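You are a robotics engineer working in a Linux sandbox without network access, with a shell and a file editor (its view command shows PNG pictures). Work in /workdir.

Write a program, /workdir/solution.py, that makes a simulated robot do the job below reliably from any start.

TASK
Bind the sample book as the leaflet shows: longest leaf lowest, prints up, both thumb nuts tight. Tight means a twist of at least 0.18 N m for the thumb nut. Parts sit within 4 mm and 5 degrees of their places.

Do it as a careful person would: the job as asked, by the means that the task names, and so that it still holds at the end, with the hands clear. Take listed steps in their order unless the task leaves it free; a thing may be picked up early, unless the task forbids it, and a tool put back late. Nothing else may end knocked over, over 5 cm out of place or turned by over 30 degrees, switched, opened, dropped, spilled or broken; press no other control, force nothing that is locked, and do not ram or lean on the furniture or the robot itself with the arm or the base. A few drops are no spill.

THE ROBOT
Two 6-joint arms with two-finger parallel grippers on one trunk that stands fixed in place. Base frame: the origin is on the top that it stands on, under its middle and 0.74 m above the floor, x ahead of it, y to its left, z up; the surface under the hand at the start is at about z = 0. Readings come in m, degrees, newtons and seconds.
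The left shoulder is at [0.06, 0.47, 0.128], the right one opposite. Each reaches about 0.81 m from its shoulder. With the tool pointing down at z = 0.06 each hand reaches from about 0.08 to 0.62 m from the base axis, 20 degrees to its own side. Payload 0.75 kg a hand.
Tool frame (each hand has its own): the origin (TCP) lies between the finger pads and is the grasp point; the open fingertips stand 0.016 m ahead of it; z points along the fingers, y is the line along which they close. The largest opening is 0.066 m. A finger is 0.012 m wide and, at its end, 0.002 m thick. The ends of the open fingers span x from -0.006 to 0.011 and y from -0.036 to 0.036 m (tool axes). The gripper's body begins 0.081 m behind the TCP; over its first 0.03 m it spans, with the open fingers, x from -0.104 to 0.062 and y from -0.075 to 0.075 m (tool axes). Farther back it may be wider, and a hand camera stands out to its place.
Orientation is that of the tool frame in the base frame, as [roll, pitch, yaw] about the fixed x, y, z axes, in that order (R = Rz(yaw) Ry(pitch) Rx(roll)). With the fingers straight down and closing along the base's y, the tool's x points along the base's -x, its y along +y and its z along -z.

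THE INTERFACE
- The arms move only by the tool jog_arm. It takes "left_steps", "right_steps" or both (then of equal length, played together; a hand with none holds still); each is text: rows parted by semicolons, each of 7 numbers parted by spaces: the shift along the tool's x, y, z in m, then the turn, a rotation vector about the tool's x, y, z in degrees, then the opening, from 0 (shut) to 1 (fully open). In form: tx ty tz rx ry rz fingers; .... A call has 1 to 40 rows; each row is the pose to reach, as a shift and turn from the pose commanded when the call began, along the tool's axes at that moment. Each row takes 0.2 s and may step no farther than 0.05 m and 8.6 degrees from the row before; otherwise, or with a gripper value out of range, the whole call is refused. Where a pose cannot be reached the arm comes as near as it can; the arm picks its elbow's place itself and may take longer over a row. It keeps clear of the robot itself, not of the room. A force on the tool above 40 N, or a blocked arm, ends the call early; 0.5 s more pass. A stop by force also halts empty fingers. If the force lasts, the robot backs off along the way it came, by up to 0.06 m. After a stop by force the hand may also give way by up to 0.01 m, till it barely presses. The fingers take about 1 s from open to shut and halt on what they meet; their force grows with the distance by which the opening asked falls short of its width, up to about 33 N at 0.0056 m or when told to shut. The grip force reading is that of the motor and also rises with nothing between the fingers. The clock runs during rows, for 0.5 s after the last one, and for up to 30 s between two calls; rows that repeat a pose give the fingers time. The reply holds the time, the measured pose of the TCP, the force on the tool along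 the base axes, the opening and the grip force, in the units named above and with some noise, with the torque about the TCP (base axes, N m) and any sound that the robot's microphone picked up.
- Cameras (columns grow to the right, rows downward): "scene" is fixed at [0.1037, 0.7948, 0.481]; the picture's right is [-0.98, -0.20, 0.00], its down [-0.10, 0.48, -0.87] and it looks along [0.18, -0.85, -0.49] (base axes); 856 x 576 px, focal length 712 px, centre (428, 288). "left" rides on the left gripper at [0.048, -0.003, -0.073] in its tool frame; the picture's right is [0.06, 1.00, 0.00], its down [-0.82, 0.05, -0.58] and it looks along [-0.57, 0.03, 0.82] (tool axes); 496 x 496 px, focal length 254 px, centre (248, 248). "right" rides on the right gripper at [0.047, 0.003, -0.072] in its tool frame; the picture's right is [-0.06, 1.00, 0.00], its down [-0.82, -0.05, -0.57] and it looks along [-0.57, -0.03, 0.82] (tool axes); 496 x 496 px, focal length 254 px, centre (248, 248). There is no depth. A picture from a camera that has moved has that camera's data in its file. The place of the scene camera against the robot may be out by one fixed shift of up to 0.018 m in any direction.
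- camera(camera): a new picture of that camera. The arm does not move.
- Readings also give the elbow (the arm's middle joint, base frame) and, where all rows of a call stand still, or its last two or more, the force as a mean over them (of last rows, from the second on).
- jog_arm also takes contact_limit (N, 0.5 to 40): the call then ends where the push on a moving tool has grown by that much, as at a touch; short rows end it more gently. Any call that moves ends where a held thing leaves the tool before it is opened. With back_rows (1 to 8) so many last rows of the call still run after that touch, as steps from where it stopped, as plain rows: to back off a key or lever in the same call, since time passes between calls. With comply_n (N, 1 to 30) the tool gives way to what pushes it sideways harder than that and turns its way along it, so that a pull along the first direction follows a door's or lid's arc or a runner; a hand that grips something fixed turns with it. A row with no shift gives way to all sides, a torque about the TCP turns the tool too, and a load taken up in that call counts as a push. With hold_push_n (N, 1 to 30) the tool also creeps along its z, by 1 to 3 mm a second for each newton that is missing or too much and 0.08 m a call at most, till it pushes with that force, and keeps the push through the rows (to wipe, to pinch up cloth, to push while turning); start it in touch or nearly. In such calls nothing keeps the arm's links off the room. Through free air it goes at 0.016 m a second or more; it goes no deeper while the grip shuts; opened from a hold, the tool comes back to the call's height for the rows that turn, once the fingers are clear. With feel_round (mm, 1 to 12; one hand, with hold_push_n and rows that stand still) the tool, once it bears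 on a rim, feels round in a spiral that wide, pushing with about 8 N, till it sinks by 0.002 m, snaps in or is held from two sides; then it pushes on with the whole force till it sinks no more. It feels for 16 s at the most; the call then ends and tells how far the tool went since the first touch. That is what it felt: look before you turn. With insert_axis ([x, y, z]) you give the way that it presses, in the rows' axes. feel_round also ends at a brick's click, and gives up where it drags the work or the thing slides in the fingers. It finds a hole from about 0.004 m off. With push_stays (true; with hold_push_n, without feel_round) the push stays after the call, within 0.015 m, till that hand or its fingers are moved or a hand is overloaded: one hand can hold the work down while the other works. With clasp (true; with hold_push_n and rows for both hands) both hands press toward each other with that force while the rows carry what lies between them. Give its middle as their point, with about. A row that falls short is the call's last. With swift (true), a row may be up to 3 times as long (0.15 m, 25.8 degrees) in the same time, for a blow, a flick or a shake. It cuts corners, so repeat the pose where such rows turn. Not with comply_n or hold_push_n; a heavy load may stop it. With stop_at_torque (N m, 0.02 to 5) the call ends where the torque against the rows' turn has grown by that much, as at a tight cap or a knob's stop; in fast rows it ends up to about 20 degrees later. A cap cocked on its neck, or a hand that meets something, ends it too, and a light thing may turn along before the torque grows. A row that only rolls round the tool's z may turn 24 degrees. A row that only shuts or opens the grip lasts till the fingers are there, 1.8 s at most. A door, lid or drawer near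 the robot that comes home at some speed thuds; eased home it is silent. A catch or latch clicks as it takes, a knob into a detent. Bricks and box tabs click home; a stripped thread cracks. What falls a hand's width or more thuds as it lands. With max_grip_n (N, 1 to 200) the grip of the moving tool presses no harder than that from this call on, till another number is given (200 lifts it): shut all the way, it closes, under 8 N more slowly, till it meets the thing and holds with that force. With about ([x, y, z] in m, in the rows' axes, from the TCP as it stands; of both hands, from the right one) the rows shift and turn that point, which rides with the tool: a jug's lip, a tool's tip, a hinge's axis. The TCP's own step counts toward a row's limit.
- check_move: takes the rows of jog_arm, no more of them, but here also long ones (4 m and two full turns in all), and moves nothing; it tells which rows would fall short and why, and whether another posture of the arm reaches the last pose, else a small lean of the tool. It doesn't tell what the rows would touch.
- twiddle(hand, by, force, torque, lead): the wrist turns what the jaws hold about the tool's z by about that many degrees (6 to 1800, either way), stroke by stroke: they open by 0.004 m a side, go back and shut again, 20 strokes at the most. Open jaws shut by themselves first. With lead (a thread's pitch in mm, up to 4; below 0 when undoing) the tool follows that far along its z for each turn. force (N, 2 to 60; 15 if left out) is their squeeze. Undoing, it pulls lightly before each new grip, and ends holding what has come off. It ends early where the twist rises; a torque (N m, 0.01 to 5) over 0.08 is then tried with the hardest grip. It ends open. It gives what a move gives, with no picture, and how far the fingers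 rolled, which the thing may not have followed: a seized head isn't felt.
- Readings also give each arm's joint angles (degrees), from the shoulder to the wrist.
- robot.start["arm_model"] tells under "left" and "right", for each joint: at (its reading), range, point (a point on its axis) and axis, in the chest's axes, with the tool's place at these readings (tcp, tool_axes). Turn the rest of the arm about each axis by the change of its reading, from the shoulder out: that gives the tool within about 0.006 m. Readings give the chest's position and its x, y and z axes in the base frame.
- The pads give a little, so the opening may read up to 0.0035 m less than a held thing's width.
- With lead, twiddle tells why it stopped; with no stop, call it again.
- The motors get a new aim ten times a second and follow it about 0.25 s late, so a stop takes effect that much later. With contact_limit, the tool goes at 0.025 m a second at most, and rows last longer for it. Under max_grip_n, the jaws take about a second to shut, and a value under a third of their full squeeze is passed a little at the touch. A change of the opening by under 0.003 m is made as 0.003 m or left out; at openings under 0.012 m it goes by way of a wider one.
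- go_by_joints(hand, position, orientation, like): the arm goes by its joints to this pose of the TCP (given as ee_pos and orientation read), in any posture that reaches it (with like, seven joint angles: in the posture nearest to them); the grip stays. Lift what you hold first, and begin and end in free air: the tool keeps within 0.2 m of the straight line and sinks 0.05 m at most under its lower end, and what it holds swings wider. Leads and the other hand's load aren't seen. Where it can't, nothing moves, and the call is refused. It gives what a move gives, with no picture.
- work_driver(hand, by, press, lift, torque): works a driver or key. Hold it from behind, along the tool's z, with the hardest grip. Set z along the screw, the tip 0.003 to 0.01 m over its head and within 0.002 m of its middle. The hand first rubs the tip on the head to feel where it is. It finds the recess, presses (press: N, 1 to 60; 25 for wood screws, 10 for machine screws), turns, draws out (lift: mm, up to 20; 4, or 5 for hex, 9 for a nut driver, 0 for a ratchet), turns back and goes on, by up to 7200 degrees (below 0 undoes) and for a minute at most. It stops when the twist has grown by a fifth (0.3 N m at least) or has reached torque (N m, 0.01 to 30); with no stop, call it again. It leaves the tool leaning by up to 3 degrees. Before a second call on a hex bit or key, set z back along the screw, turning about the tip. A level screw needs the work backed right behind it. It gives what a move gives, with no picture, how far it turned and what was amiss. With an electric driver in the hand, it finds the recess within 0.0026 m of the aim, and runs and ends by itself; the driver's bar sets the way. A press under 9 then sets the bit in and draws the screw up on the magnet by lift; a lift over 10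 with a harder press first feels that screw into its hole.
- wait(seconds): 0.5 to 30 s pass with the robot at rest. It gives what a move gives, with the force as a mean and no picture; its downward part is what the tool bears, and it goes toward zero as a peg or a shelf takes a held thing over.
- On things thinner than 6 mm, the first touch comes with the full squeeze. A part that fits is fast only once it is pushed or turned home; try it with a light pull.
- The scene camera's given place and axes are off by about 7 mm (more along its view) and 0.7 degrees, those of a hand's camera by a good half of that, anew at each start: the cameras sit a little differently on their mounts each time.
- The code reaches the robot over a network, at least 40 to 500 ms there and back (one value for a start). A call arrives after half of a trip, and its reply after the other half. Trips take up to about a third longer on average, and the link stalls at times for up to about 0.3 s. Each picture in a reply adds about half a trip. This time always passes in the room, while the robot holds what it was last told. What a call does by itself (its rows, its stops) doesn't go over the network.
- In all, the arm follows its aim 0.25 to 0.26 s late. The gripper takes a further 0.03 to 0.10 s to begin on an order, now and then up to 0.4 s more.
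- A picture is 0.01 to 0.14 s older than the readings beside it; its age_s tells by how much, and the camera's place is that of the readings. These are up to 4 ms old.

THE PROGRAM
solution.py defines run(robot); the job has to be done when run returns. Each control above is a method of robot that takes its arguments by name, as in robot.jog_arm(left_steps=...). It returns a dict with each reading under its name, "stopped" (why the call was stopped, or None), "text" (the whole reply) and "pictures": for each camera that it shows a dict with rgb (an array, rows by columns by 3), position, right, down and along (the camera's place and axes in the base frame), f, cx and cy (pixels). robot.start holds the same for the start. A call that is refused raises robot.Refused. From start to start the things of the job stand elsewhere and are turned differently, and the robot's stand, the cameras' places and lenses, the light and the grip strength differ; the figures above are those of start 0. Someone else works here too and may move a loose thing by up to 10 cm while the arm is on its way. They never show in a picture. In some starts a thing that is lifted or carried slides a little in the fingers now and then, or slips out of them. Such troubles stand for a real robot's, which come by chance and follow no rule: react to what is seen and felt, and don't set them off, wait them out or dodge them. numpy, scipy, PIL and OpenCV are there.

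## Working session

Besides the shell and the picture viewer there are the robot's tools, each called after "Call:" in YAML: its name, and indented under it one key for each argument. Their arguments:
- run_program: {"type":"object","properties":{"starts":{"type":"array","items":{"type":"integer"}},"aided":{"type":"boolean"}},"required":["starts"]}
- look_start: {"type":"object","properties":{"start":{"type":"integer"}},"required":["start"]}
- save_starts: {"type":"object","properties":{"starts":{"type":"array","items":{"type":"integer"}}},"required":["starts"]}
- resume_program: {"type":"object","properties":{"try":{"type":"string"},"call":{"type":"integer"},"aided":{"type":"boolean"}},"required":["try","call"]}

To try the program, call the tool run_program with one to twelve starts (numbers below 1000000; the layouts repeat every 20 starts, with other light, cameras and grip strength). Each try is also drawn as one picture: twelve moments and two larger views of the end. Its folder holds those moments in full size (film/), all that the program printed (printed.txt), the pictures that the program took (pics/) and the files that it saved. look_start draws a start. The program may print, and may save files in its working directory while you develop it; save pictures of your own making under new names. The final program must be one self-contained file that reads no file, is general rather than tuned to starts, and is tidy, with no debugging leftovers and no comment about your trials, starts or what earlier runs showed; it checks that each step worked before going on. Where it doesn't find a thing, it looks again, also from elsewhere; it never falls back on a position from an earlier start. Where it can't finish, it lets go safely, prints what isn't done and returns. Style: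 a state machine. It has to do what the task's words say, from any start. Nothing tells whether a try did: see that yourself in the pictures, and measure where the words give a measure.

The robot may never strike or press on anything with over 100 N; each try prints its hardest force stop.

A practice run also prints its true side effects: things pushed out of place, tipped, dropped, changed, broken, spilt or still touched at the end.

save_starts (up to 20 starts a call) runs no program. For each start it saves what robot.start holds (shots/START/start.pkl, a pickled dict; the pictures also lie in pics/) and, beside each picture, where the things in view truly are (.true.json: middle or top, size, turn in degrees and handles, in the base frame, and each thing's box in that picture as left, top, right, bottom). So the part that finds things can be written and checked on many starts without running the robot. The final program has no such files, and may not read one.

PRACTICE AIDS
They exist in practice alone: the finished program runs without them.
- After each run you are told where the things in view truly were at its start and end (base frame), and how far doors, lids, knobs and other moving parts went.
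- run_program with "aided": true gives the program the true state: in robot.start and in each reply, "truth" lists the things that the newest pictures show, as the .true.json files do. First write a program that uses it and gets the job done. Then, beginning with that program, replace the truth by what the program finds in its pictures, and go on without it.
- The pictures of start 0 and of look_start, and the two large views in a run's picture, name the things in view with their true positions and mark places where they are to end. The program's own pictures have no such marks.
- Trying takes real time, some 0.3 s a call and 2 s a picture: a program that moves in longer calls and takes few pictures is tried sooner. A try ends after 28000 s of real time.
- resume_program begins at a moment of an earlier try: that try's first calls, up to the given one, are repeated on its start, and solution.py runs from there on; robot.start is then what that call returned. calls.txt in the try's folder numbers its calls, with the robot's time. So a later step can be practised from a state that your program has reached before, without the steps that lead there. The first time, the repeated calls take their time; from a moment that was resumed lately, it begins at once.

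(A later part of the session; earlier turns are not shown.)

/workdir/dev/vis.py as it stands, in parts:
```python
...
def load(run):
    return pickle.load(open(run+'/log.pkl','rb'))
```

View /workdir/pics/a.png

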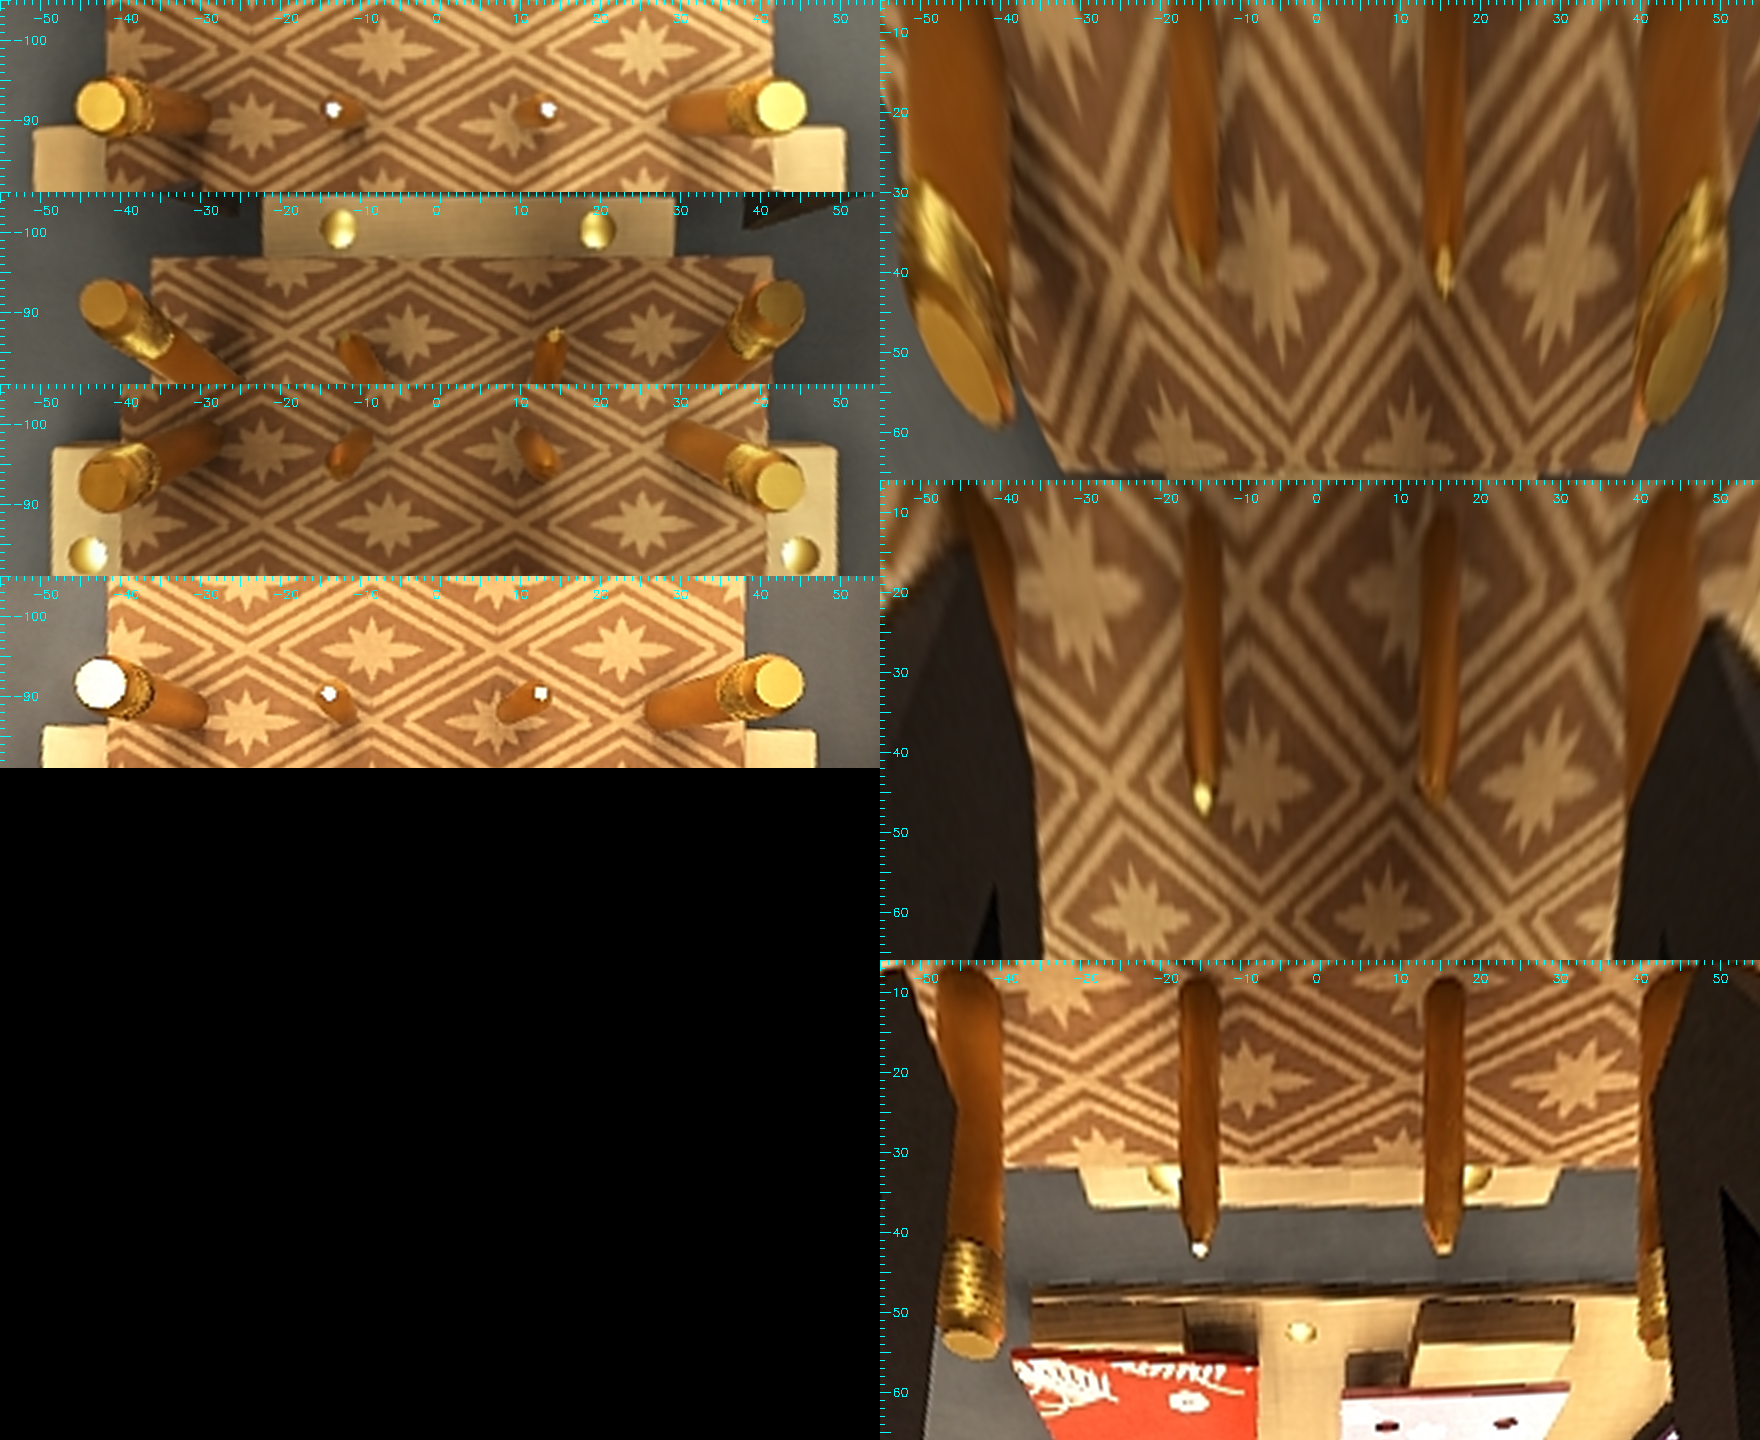

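```bash
cd /workdir; ls; ls dev runs; cat dev/base.py; cat dev/vis.py; cat dev/lat.py
```

```text
dev
pics
runs
shots
solution.py
start0
tab.py
dev:
base.py
dump.py
e1.py
e2.py
e3.py
lat.pkl
lat.py
mont.py
plot.py
t1.py
t2.py
t3.py
t4.py
t5.py
t6.py
t7.py
t8.py
vis.py
zoom.py

runs:
002_start1
003_start0
004_start0
005_start1
005_start12
005_start18
005_start4
import numpy as np, pickle, os, time
from scipy.spatial.transform import Rotation as Rot
np.set_printoptions(suppress=True,linewidth=160)
def Rof(o): return Rot.from_euler('xyz',o,degrees=True).as_matrix()
def down(yaw,pitch=0):
    # yaw: direction (deg) in which the camera looks over the table (tool -x); pitch>0: camera looks more steeply
    return Rot.from_euler('z',yaw,degrees=True).as_matrix()@np.diag([-1.,1,-1])@Rot.from_euler('y',pitch,degrees=True).as_matrix()
J=[0,1,3,4,5,6]
class Kin:
    def __init__(s,m,chest=(0,0,0.128)):
        s.at=np.array(m['at'])[J]; s.rng=np.array(m['range'])[J]; s.pt=np.array(m['point'])[J]+chest
        s.ax=np.array(m['axis'])[J]; s.ax/=np.linalg.norm(s.ax,axis=1)[:,None]
        s.tcp=np.array(m['tcp'])+chest; s.R0=Rot.from_matrix(np.array(m['tool_axes']).T).as_matrix()
    def fk(s,q):
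        Rs=Rot.from_rotvec(s.ax*np.radians(q-s.at)[:,None]).as_matrix()
        R=np.eye(3);t=np.zeros(3);P=[];A=[]
        for i in range(6):
            P.append(R@s.pt[i]+t);A.append(R@s.ax[i])
            t=t+R@(s.pt[i]-Rs[i]@s.pt[i]);R=R@Rs[i]
        return R@s.tcp+t,R@s.R0,np.array(P),np.array(A)
    def jac(s,q):
        p,R,P,A=s.fk(q); return np.vstack([np.cross(A,p-P).T,A.T])
    def ik(s,p,R,q):
        q=np.array(q,float)
        for it in range(60):
            pp,RR,P,A=s.fk(q)
            e=np.r_[p-pp,Rot.from_matrix(R@RR.T).as_rotvec()*0.2]
            if np.linalg.norm(e)<1e-5: return q
            Jm=np.vstack([np.cross(A,pp-P).T,A.T*0.2])
            d=np.degrees(np.linalg.solve(Jm.T@Jm+1e-5*np.eye(6),Jm.T@e))
            q=q+d*min(1,20/np.abs(d).max())
        return None
class Bot:
    def __init__(s,robot):
        s.r=robot; s.last=robot.start; s.log=[]
        s.cmd={h:(np.array(s.last[h+'_ee_pos'],float),Rof(s.last[h+'_orientation'])) for h in('left','right')}
        s.g={'left':1.,'right':1.}
        s.kin={h:Kin(robot.start['arm_model'][h]) for h in s.g}
    def pose(s,h): return np.array(s.last[h+'_ee_pos'],float),Rof(s.last[h+'_orientation'])
    def q(s,h): return np.array(s.last[h+'_joint angles'])[J]
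    def move(s,h,p,R=None,g=None,step=0.03,ang=8,hold=0,**kw):
        p0,R0=s.cmd[h]; p=np.array(p,float); R=R0 if R is None else R
        if g is not None: s.g[h]=g
        qq=s.kin[h].ik(p,R,s.q(h))
        if qq is None or (qq<s.kin[h].rng[:,0]+2).any() or (qq>s.kin[h].rng[:,1]-2).any() or qq[2]>150 and False: print('unreachable',h,p,qq); return None
        d=R0.T@(p-p0); w=Rot.from_matrix(R0.T@R).as_rotvec(degrees=True)
        n=int(max(1,np.ceil(np.linalg.norm(d)/step),np.ceil(np.linalg.norm(w)/ang)))
        rows=[np.r_[d*k/n,w*k/n,s.g[h]] for k in range(1,n+1)]; rows+=[rows[-1]]*hold
        t=time.time()
        s.last=s.r.jog_arm(**{h+'_steps':'; '.join(' '.join('%.5f'%v for v in r) for r in rows)},**kw)
        s.cmd[h]=(p,R)
        q,Q=s.pose(h)
        print('move',h[0],p.round(4),'err',((q-p)*1000).round(1),Rot.from_matrix(Q@R.T).as_rotvec(degrees=True).round(1),'dq',(s.q(h)-qq).round(1),'F',s.last[h+'_ft_force'],'w',s.last[h+'_gripper_width'],s.last[h+'_finger_force'],s.last['stopped'],'t',s.last['time_s'])
        extra=[l for l in s.last['text'].split('\n') if not l.startswith(('left','right','chest','time_s'))]
        if extra: print('   ',extra)
        return s.last
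    def snap(s,c,tag=''):
        r=s.r.camera(camera=c); s.log.append((tag,c,r,s.last,dict(s.cmd))); print('snap',len(s.log)-1,tag,c); return r
    def save(s): pickle.dump((s.r.start,s.log),open('log.pkl','wb'))
import numpy as np, cv2, pickle
from scipy.spatial.transform import Rotation as Rot
from scipy.optimize import least_squares
np.set_printoptions(suppress=True,linewidth=160)
def camof(p):
    R=np.c_[p['right'],p['down'],p['along']]; R=Rot.from_matrix(R).as_matrix()
    return R,np.array(p['position'],float)
def proj(R,c,P,f=253.9,cx=247.5,cy=247.5):
    X=(np.asarray(P)-c)@R
    return np.stack([f*X[...,0]/X[...,2]+cx,f*X[...,1]/X[...,2]+cy],-1)
def ortho(img,R,c,x0,x1,y0,y1,z,res,f=253.9):
    xs=np.arange(x0,x1,res); ys=np.arange(y0,y1,res)
    P=np.stack(np.broadcast_arrays(xs[:,None],ys[None,:],z),-1)
    uv=proj(R,c,P,f).astype(np.float32)
    return cv2.remap(img,uv[...,0],uv[...,1],cv2.INTER_CUBIC)
def load(run):
    return pickle.load(open(run+'/log.pkl','rb'))
from vis import *
LAT,HK,CO=pickle.load(open('/workdir/dev/lat.pkl','rb'))
N=128
u=np.arange(N)/N*2*np.pi
def tile(sig):
    T=np.zeros((N,N),np.float32)
    for (h,k),a in zip(HK,CO):
        T+=a*np.exp(-2*(np.pi*sig)**2*((h/LAT[0])**2+(k/LAT[1])**2))*np.outer(np.cos(h*u),np.cos(k*u))
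    return T/T.std()
def look(T,X,Y):
    a=((X*1e3-LAT[2])/LAT[0]%1*N).astype(np.float32); b=((Y*1e3-LAT[3])/LAT[1]%1*N).astype(np.float32)
    return cv2.remap(T,b,a,cv2.INTER_LINEAR,borderMode=cv2.BORDER_WRAP)
def fitlat(img,R,c,f=253.9,sigs=(2.5,1.5,0.8,0.3),verbose=False,occ=None):
    """R,c camera in board frame (origin board top centre)"""
    g=np.log(img.astype(np.float32)@np.array([.3,.6,.1],np.float32)+8)
    rgb=img.astype(np.float32)
    ok=((rgb[...,0]>45)&(rgb[...,0]>1.25*rgb[...,2])&(rgb[...,0]>1.1*rgb[...,1])).astype(np.float32); ok=cv2.erode(ok,np.ones((3,3)))
    for sig in sigs:
        res=max(.0005,sig/2000)
        X,Y=np.meshgrid(np.arange(-.056,.056,res),np.arange(-.116,.116,res),indexing='ij')
        P=np.stack([X,Y,0*X],-1)
        T=look(tile(sig),X,Y); 
        for it in range(6):
            uv=proj(R,c,P,f).astype(np.float32)
            m=cv2.remap(ok,uv[...,0],uv[...,1],cv2.INTER_NEAREST)*(((P-c)@R)[...,2]>0.02)
            m=m.astype(np.float32)
            if m.sum()<200: return None
            I=cv2.remap(g,uv[...,0],uv[...,1],cv2.INTER_LINEAR)
            def bl(a,s): return cv2.GaussianBlur((a*m).astype(np.float32),(0,0),s/1e3/res)/(cv2.GaussianBlur(m,(0,0),s/1e3/res)+1e-6)
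            Is=bl(I,max(sig,.2)); Is=Is-bl(Is,6); Tt=T-bl(T,6)
            gain=bl(Is*Tt,12)/(bl(Tt*Tt,12)+1e-6) if sig<1 else Is[m>0].std()/Tt[m>0].std()
            gain=np.maximum(gain,0.003)
            e=Is/gain-Tt
            gx,gy=np.gradient(Tt,res)
            # motion of plane point hit by a fixed ray under camera twist (about origin)
            D=P-c; n=np.stack([gx,gy,-(gx*D[...,0]+gy*D[...,1])/D[...,2]],-1)
            Jm=np.concatenate([np.cross(P,n),n],-1)[m>0]; ee=e[m>0]
            w=1/(1+(ee/0.7)**2)/ (np.linalg.norm(D[m>0],axis=-1)/abs(c[2]))**4
            H=(Jm*w[:,None]).T@Jm; d=np.linalg.solve(H+np.diag([300,300,300,0,0,0.])*(sig>1),(Jm*w[:,None]).T@ee)
            dR=Rot.from_rotvec(d[:3]).as_matrix(); R=dR@R; c=dR@c+d[3:]
        score=np.corrcoef(Is[m>0],Tt[m>0])[0,1]
        if verbose: print(sig,score)
    return R,c,score,m.mean()
def silscore(img,R,c,f=253.9):
    rgb=img.astype(np.float32)
    warm=((rgb[...,0]>1.3*rgb[...,2])&(rgb[...,0]>45)).astype(np.float32)-((rgb[...,0]<1.2*rgb[...,2])&(rgb[...,0]>40)).astype(np.float32)
    X,Y=np.meshgrid(np.arange(-.085,.085,.002),np.arange(-.145,.145,.002),indexing='ij')
    M=((abs(X)<.058)&(abs(Y)<.118))|((abs(X)<.072)&(abs(Y)<.09))|((abs(X)<.04)&(abs(Y)<.132))
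    uv=proj(R,c,np.stack([X,Y,0*X],-1),f).astype(np.float32)
    return (cv2.remap(warm,uv[...,0],uv[...,1],cv2.INTER_NEAREST)*(2*M-1)).sum()
def locate(img,R,c):
    # search translation
    best=max(((silscore(img,R,c+d),tuple(d)) for d in np.array(np.meshgrid(np.arange(-.03,.031,.006),np.arange(-.03,.031,.006),[0,.006,.012])).reshape(3,-1).T))
    c=c+np.array(best[1])
    best=max(((silscore(img,R,c+d),tuple(d)) for d in np.array(np.meshgrid(np.arange(-.004,.0041,.002),np.arange(-.004,.0041,.002),[-.003,0,.003])).reshape(3,-1).T))
    return fitlat(img,R,c+np.array(best[1]))
if __name__=='__main__':
    import sys
    run=sys.argv[1]; O=np.array([float(sys.argv[2]),float(sys.argv[3]),.012])
    st,log=load(run); out={}
    for i,l in enumerate(log):
        if l[0] not in('book','step','grip'): continue
        p=l[2]['pictures'][l[1]]; R,c=camof(p)
        r=locate(p['rgb'],R,c-O)
        if r is None: print(i,'none'); continue
        R2,c2,sc,fr=r; c2=c2+O
        tcp=np.array(l[3][l[1]+'_ee_pos']); t2=R2@R.T@(tcp-c)+c2
        print(i,l[1][0],l[0],'sc %.2f fr %.2f'%(sc,fr),'rot',Rot.from_matrix(R2@R.T).as_rotvec(degrees=True).round(2),'cam',((c2-c)*1e3).round(1),'tcp',((t2-tcp)*1e3).round(1),'q',np.array(l[3][l[1]+'_joint angles'])[[0,1,3,4,5,6]])
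        out[i]=(R2,c2,sc,fr)
    pickle.dump(out,open(run+'/true.pkl','wb'))
```

```bash
cd /workdir; cat dev/t5.py; cat dev/t7.py; cat dev/t8.py; cat dev/mont.py; cat dev/e3.py
```

```text
from vis import *
from base import Rof
st,log=load('../runs/004_start0')
NOM={'left':(Rot.from_euler('xyz',[-35.1,0,86.6],degrees=True).as_matrix(),np.array([46.8,-2.5,-73])),'right':(Rot.from_euler('xyz',[-35.1,0,93.45],degrees=True).as_matrix(),np.array([47.7,2.6,-72.9]))}
def cam(h,x): return Rot.from_rotvec(np.radians(x[:3])).as_matrix()@NOM[h][0],NOM[h][1]+x[3:]
def lines(m,w):
    # m: xA,yA,xB, z tip(16), C(x,y at z=-34), D0(x,y at tip), D(x,y at z=-24)
    out=[]
    for s in(-1,1):
        f=lambda x,y,z:np.array([x,s*(y+w/2),z])
        out+=[(f(m[0],m[1],m[3]),f(m[2],m[1],m[3]),s,6,.15,.85),(f(m[2],m[1],m[3]),f(m[4],m[5],-34),s,25,.04,1),(f(m[8],m[9],-24),f(m[6],m[7],m[3]),s,20,0 if w>60 else .35,.95)]
    return out
def measure(img,R,c,m,w,L):
    g=cv2.GaussianBlur(img.astype(np.float32).max(-1),(0,0),.7); res=[]
    for k,(a,b,s,n,t0,t1) in enumerate(lines(m,w)):
        P=a+(b-a)*np.linspace(t0,t1,n)[:,None]; uv=proj(R,c,P); d=uv[-1]-uv[0]; d/=np.linalg.norm(d); nr=np.array([d[1],-d[0]])*(-s)
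        t=np.arange(-L,L+.01,.25); S=(uv[:,None]+t[:,None]*nr).astype(np.float32)
        pr=cv2.remap(g,S[...,0],S[...,1],cv2.INTER_CUBIC); gr=(pr[:,4:]-pr[:,:-4]); 
        wt=gr*(pr[:,:-4]<np.minimum.accumulate(pr,1)[:,:-4]+45)/(np.maximum.accumulate(pr,1)[:,:-4]+10)
        for i in range(n):
            j=wt[i].argmax()
            while 0<j<gr.shape[1]-1 and gr[i,j+1]>gr[i,j]: j+=1
            if 0<j<gr.shape[1]-1 and gr[i,j]>4:
                o=.5*(gr[i,j-1]-gr[i,j+1])/(gr[i,j-1]-2*gr[i,j]+gr[i,j+1]-1e-9)
                res.append((k,*(uv[i]+(t[j+2]+np.clip(o,-1,1)*.25)*nr)))
    return np.array(res)
def resid(R,c,m,w,E):
    Ls=np.array([proj(R,c,np.array([a,b])) for a,b,*_ in lines(m,w)])[E[:,0].astype(int)]
    d=Ls[:,1]-Ls[:,0]; d/=np.linalg.norm(d,axis=1)[:,None]; e=E[:,1:]-Ls[:,0]
    return e[:,0]*d[:,1]-e[:,1]*d[:,0]
if __name__=='__main__':
    m=np.array([6,0,-6,16,-6,0,6,2,11,20.])
    clicks={66:[(0,167,205.5),(0,172.3,226),(1,172.3,226),(1,155,283),(2,165,205.5),(2,120,221.5),(3,326.3,195.5),(3,323.8,217.5),(4,323.8,217.5),(4,349,286),(5,329,195.5),(5,380,209.5)],
     33.1:[(0,206,203.3),(0,209.3,225),(1,209.3,225),(1,196,288),(2,204,203.3),(2,120,239.5),(3,286,198),(3,285.3,220),(4,285.3,220),(4,303.5,288),(5,288,198),(5,380,231)]}
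    sig=np.array([.4]*3+[2.]*3)
    def f(x): return np.concatenate([resid(*cam('right',x[10:]),x[:10],w,np.array(E)) for w,E in clicks.items()]+[x[10:]/sig,(x[:10]-m)/[1,3,3,.1,20,20,3,3,20,20]])
    s=least_squares(f,np.r_[m,np.zeros(6)]); print(s.x.round(2),s.fun.round(1)); m=s.x[:10]
    data=[('right',0,log[i][2]['pictures']['right']['rgb'],log[i][3]['right_gripper_width']*1e3) for i in(36,37,38,39,41,7,6)]
    X=[s.x[10:]]; 
    for sd in range(20):
        d=pickle.load(open(f'../shots/{sd}/start.pkl','rb'))
        for h in('left','right'):
            if (sd,h)==(0,'right'): continue
            img=d['pictures'][h]['rgb']; x=np.zeros(6)
            for L in(30,15,8,4,3):
                E=measure(img,*cam(h,x),m,66,L)
                x=least_squares(lambda x:np.r_[resid(*cam(h,x),m,66,E)/(L/6),x/sig],x,loss='cauchy').x
            r=resid(*cam(h,x),m,66,E); print(sd,h,x.round(2),(abs(r)<.6).sum())
            if (abs(r)<.6).sum()>70: data.append((h,len(X),img,66)); X.append(x)
    X=np.array(X); m0=m.copy()
    for rep in range(2):
        Es=[measure(img,*cam(h,X[k]),m,w,3) for h,k,img,w in data]
        def f(x):
            Y=x[10:].reshape(-1,6)
            return np.concatenate([resid(*cam(h,Y[k]),x[:10],w,E)/.3 for (h,k,img,w),E in zip(data,Es)]+[(Y/sig).ravel()*.5,(x[:10]-m0)/20])
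        s=least_squares(f,np.r_[m,X.ravel()],loss='soft_l1',max_nfev=12); m=s.x[:10]; X=s.x[10:].reshape(-1,6)
        print('model',m.round(2),np.median(abs(s.fun))*.3,X[0].round(2),X.std(0).round(2))
        for h in('left','right'): print(h,np.mean([X[k] for hh,k,_,_ in data[6:] if hh==h],0).round(2))
    print(X[:3].round(2))
from lat import *
from base import Kin,Rof,J
import t5
FM=np.array([6,-0.12,-3.94,17.35,-22.77,5.22,5.75,2.42,14.48,19.25])
def grav(k,q):
    p,R,P,A=k.fk(q)
    pts=[(P[1]+P[2])/2,(P[2]+P[4])/2,P[4]+(p-P[4])*.5]; ms=[.8,.9,.9]; first=[1,2,5]
    t=np.zeros(6)
    for c,m,f in zip(pts,ms,first):
        for i in range(f+1): t[i]+=A[i]@np.cross(c-P[i],[0,0,-9.8*m])
    return t
def predict(k,x,q,h):
    p,R,_,_=k.fk(q+x[:6]+x[15:21]*grav(k,q)); p=p+x[12:15]/1e3
    Rm,cm=t5.cam(h,x[6:12]); return R@Rm,p+R@cm/1e3
for run,O in [('004_start0',[.255,-.02]),('005_start1',[.255,-.02]),('005_start4',[.255,-.02]),('005_start18',[.205,.03])]:
  run='../runs/'+run; O=np.array(O+[.012]); st,log=load(run)
  for h in ['right','left']:
    k=Kin(st['arm_model'][h]); idx=[i for i,l in enumerate(log) if l[1]==h and l[0]=='book']
    Q={i:k.ik(np.array(log[i][3][h+'_ee_pos']),Rof(log[i][3][h+'_orientation']),np.array(log[i][3][h+'_joint angles'])[J]) for i in idx}
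    imgs={i:log[i][2]['pictures'][h]['rgb'] for i in idx}
    xf=np.zeros(6); fs=np.array([.3]*3+[3.]*3)
    for L in(30,15,8,4,3):
        E=np.vstack([t5.measure(imgs[i],*t5.cam(h,xf),FM,66,L) for i in idx[:6]])
        xf=least_squares(lambda x:np.r_[t5.resid(*t5.cam(h,x),FM,66,E)/(L/4),x/fs],xf,loss='cauchy').x
    tr={}
    if '004' in run: tr={i:v for i,v in pickle.load(open(run+'/true.pkl','rb')).items() if i in idx}
    else:
      i=idx[0]; R,c=predict(k,np.r_[np.zeros(6),xf,np.zeros(9)],Q[i],h); rng=np.random.default_rng(0)
      for t in range(30):
        dR=Rot.from_rotvec(rng.normal(size=3)*.04*(t>0)).as_matrix()
        r=locate(imgs[i],dR@R,c-O)
        if r and r[2]>.7 and np.linalg.norm(r[1]+O-c)<.02: tr[i]=(r[0],r[1]+O,r[2],r[3]); break
      else: print('fail'); continue
    sig=np.r_[[2]*6,[.3]*3,[3]*3,[3,3,3],[.01,.2,.3,.5,.5,.01]]; x0=np.r_[np.zeros(6),xf,np.zeros(9)]
    for rep in range(4):
        good=[i for i in idx if i in tr and tr[i][2]>.55]
        def f(x):
            r=[(x-x0)/sig]
            for i in good:
                R,c=predict(k,x,Q[i],h)
                r+=[Rot.from_matrix(R@tr[i][0].T).as_rotvec(degrees=True)/.1,(c-tr[i][1])*1e3/.4]
            return np.concatenate(r)
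        s=least_squares(f,x0)
        for i in idx:
            if i not in good:
                R,c=predict(k,s.x,Q[i],h); r=fitlat(imgs[i],R,c-O)
                if r is not None: tr[i]=(r[0],r[1]+O,r[2],r[3])
    i=good[0]; R,c=predict(k,np.r_[np.zeros(6),xf,np.zeros(9)],Q[i],h)
    print(run[-10:],h,len(good),'roterr',Rot.from_matrix(tr[i][0]@R.T).as_rotvec(degrees=True).round(1),((tr[i][1]-c)*1e3).round(1),'off',s.x[:6].round(1),'base',s.x[12:15].round(1),'comp',s.x[16:20].round(2),'\n     finger',xf.round(2),'kin-finger',(s.x[6:12]-xf).round(2),'rms',s.fun[21:].std().round(2))
from vis import *
from zoom import zoom
run='../runs/004_start0'; st,log=load(run); tr=pickle.load(open(run+'/true.pkl','rb'))
def plane(i,O,U,V,ur,vr,res):
    l=log[i]; img=l[2]['pictures'][l[1]]['rgb']; R,c=tr[i][:2]
    us=np.arange(*ur,res); vs=np.arange(*vr,res)
    P=(np.array(O)+us[None,:,None]*np.array(U)+vs[:,None,None]*np.array(V))/1e3
    uv=proj(R,c,P).astype(np.float32); o=cv2.remap(img,uv[...,0],uv[...,1],cv2.INTER_CUBIC)[...,::-1].copy()
    for u in range(int(ur[0]),int(ur[1])):
        X=int((u-ur[0])/res); cv2.line(o,(X,0),(X,4+6*(u%5==0)),(255,255,0))
        if u%10==0: cv2.putText(o,str(u),(X-8,22),0,.4,(255,255,0))
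    for v in range(int(vr[0]),int(vr[1])):
        Y=int((v-vr[0])/res); cv2.line(o,(0,Y),(4+6*(v%5==0),Y),(255,255,0))
        if v%10==0: cv2.putText(o,str(v),(12,Y+4),0,.4,(255,255,0))
    return o
a=[plane(i,[255,-20,57],[1,0,0],[0,1,0],(-55,55),(-105,-81),.125) for i in(7,15,6,51)]
b=[plane(i,[255,-113.2,0],[1,0,0],[0,0,1],(-55,55),(6,66),.125) for i in(15,11,56)]
A=np.vstack(a);B=np.vstack(b); A=np.vstack([A,np.zeros((len(B)-len(A),A.shape[1],3),np.uint8)])
cv2.imwrite('../pics/a.png',np.hstack([A,B]))
import sys,glob
from PIL import Image,ImageDraw
def mont(files,out,cols=3,scale=1,rot=False):
    ims=[Image.open(f).convert('RGB') for f in files]
    if rot: ims=[i.rotate(180) for i in ims]
    w=int(max(i.width for i in ims)*scale);h=int(max(i.height for i in ims)*scale)
    W=Image.new('RGB',(w*min(cols,len(ims)),h*((len(ims)+cols-1)//cols)))
    for k,i in enumerate(ims):
        j=i.resize((int(i.width*scale),int(i.height*scale)),Image.LANCZOS)
        ImageDraw.Draw(j).text((3,3),files[k].split('/')[-1],fill=(255,0,255))
        W.paste(j,(w*(k%cols),h*(k//cols)))
    W.save(out)
if __name__=='__main__':
    mont(sys.argv[4:],sys.argv[1],int(sys.argv[2]),float(sys.argv[3]))
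def run(robot):
    b=Bot(robot); rng=np.random.default_rng(1); rec=[]
    T={t['name']:t for t in robot.start['truth']}
    B=np.array(T['sample book back']['centre']); B[2]=0
    def both(tg,hold=0):
        st={}; n=1; D={}
        for h,(p,R) in tg.items():
            p0,R0=b.cmd[h]; d=R0.T@(p-p0); w=Rot.from_matrix(R0.T@R).as_rotvec(degrees=True); D[h]=(d,w)
            n=int(max(n,np.ceil(np.linalg.norm(d)/.04),np.ceil(np.linalg.norm(w)/8.3)))
        for h,(d,w) in D.items():
            rows=[np.r_[d*k/n,w*k/n,1] for k in range(1,n+1)]; rows+=[rows[-1]]*hold
            st[h+'_steps']='; '.join(' '.join('%.5f'%v for v in r) for r in rows); b.cmd[h]=tg[h]
        b.last=robot.jog_arm(**st); rec.append((dict(b.cmd),b.last,hold))
    def wig(P,n):
        both(P); Q={h:b.kin[h].ik(*P[h],b.q(h)) for h in P}
        for i in range(n):
            both({h:b.kin[h].fk(Q[h]+rng.uniform(-1,1,6)*[1,1.8,1.8,1.2,1.2,1.5])[:2] for h in P},i%2*2)
    wig({'left':(np.array([.2,.36,.1]),down(0,10)),'right':(B+[0,-.06,.11],down(60,10))},14)
    h='right'
    def v(p,yaw,pitch=0,tag='book'):
        if b.move(h,B+p,down(yaw,pitch),step=.04) is not None: b.snap(h,tag); rec.append((dict(b.cmd),b.last,0))
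    v([0,-.07,.09],90,10); v([0.03,-.07,.12],0,10); v([0,-.1,.1],-70,0); v([0.03,-0.08,.2],0,15)
    both({'right':(np.array([.25,-.33,.15]),down(0,10))})
    wig({'left':(B+[0,0.01,.11],down(60,20)),'right':(np.array([.2,-.36,.1]),down(0,10))},14)
    h='left'
    v([0,0,.09],90,20); v([0.03,.06,.12],0,10); v([0,.06,.1],-90,0); v([0.03,0.1,.2],0,15)
    wig({'left':(np.array([.4,.3,.1]),down(0,10)),'right':(np.array([.4,-.25,.1]),down(0,10))},14)
    b.save(); pickle.dump((robot.start,rec),open('rec.pkl','wb'))
```

View /workdir/start0/pics/000_scene.png

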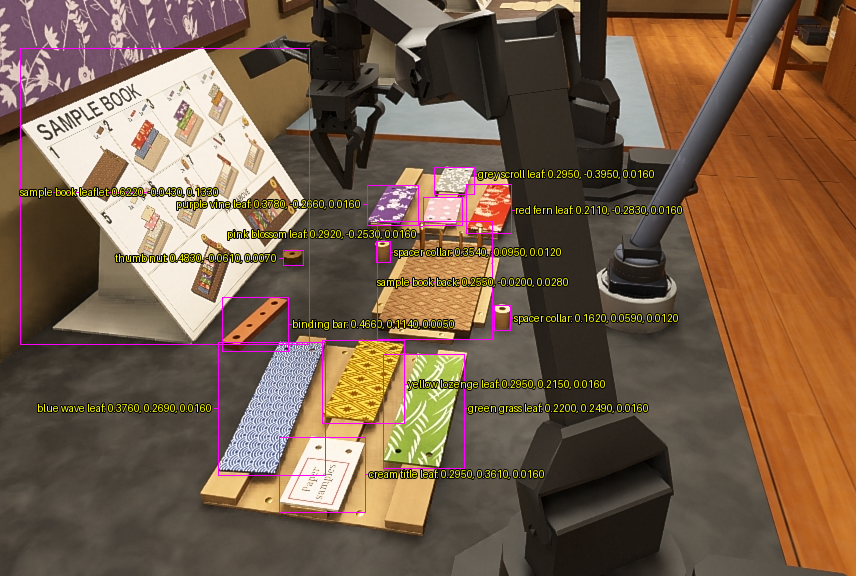

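```bash
cd /workdir; ls runs/004_start0 runs/004_start0/v | head -100 | tr '\n' ' '; python3 dev/mont.py pics/a.png 4 0.8 runs/004_start0/v/{6,7,15,42,43,44,45,46,57,58,60,62}.png; cat tab.py; python3 -c "
import json
d=json.load(open('shots/0/pics/000_scene.true.json')) if False else None
import glob;print(glob.glob('shots/0/pics/*'))"
```

```text
runs/004_start0: calls.txt film film.png log.pkl pics printed.txt solution.py true.pkl v  runs/004_start0/v: 0.png 1.png 10.png 11.png 12.png 13.png 14.png 15.png 16.png 17.png 18.png 19.png 2.png 20.png 21.png 22.png 23.png 24.png 25.png 26.png 27.png 28.png 29.png 3.png 30.png 31.png 32.png 33.png 34.png 35.png 36.png 37.png 38.png 39.png 4.png 40.png 41.png 42.png 43.png 44.png 45.png 46.png 47.png 48.png 49.png 5.png 50.png 51.png 52.png 53.png 54.png 55.png 56.png 57.png 58.png 59.png 6.png 60.png 61.png 62.png 63.png 64.png 7.png 8.png 9.png import json,pickle
for s in range(20):
    T={}
    for c in ['scene','left','right']:
        for t in json.load(open(f'shots/{s}/pics/000_{c}.true.json'))['things']:
            k=(t['name'],tuple(t['centre']))
            T.setdefault(k,[t,[]])[1].append(c[0])
    d=pickle.load(open(f'shots/{s}/start.pkl','rb'))
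    print('---',s,'L',d['left_ee_pos'],'R',d['right_ee_pos'],'cam',d['pictures']['scene']['position'],d['pictures']['scene']['f'],d['pictures']['left']['f'],d['pictures']['right']['f'], d['arm_model']['left']['point'][0])
    print('  '+' | '.join(f"{k[0].split()[0] if 'leaf' in k[0].split() else k[0].split()[-1]} {t['centre'][0]:.3f},{t['centre'][1]:.3f},{t['yaw']:.0f} {''.join(c)}" for k,(t,c) in sorted(T.items())))
['shots/0/pics/000_scene.png', 'shots/0/pics/000_left.json', 'shots/0/pics/000_left.png', 'shots/0/pics/000_scene.json', 'shots/0/pics/000_scene.true.json', 'shots/0/pics/000_right.true.json', 'shots/0/pics/000_right.png', 'shots/0/pics/000_left.true.json', 'shots/0/pics/000_right.json']
```

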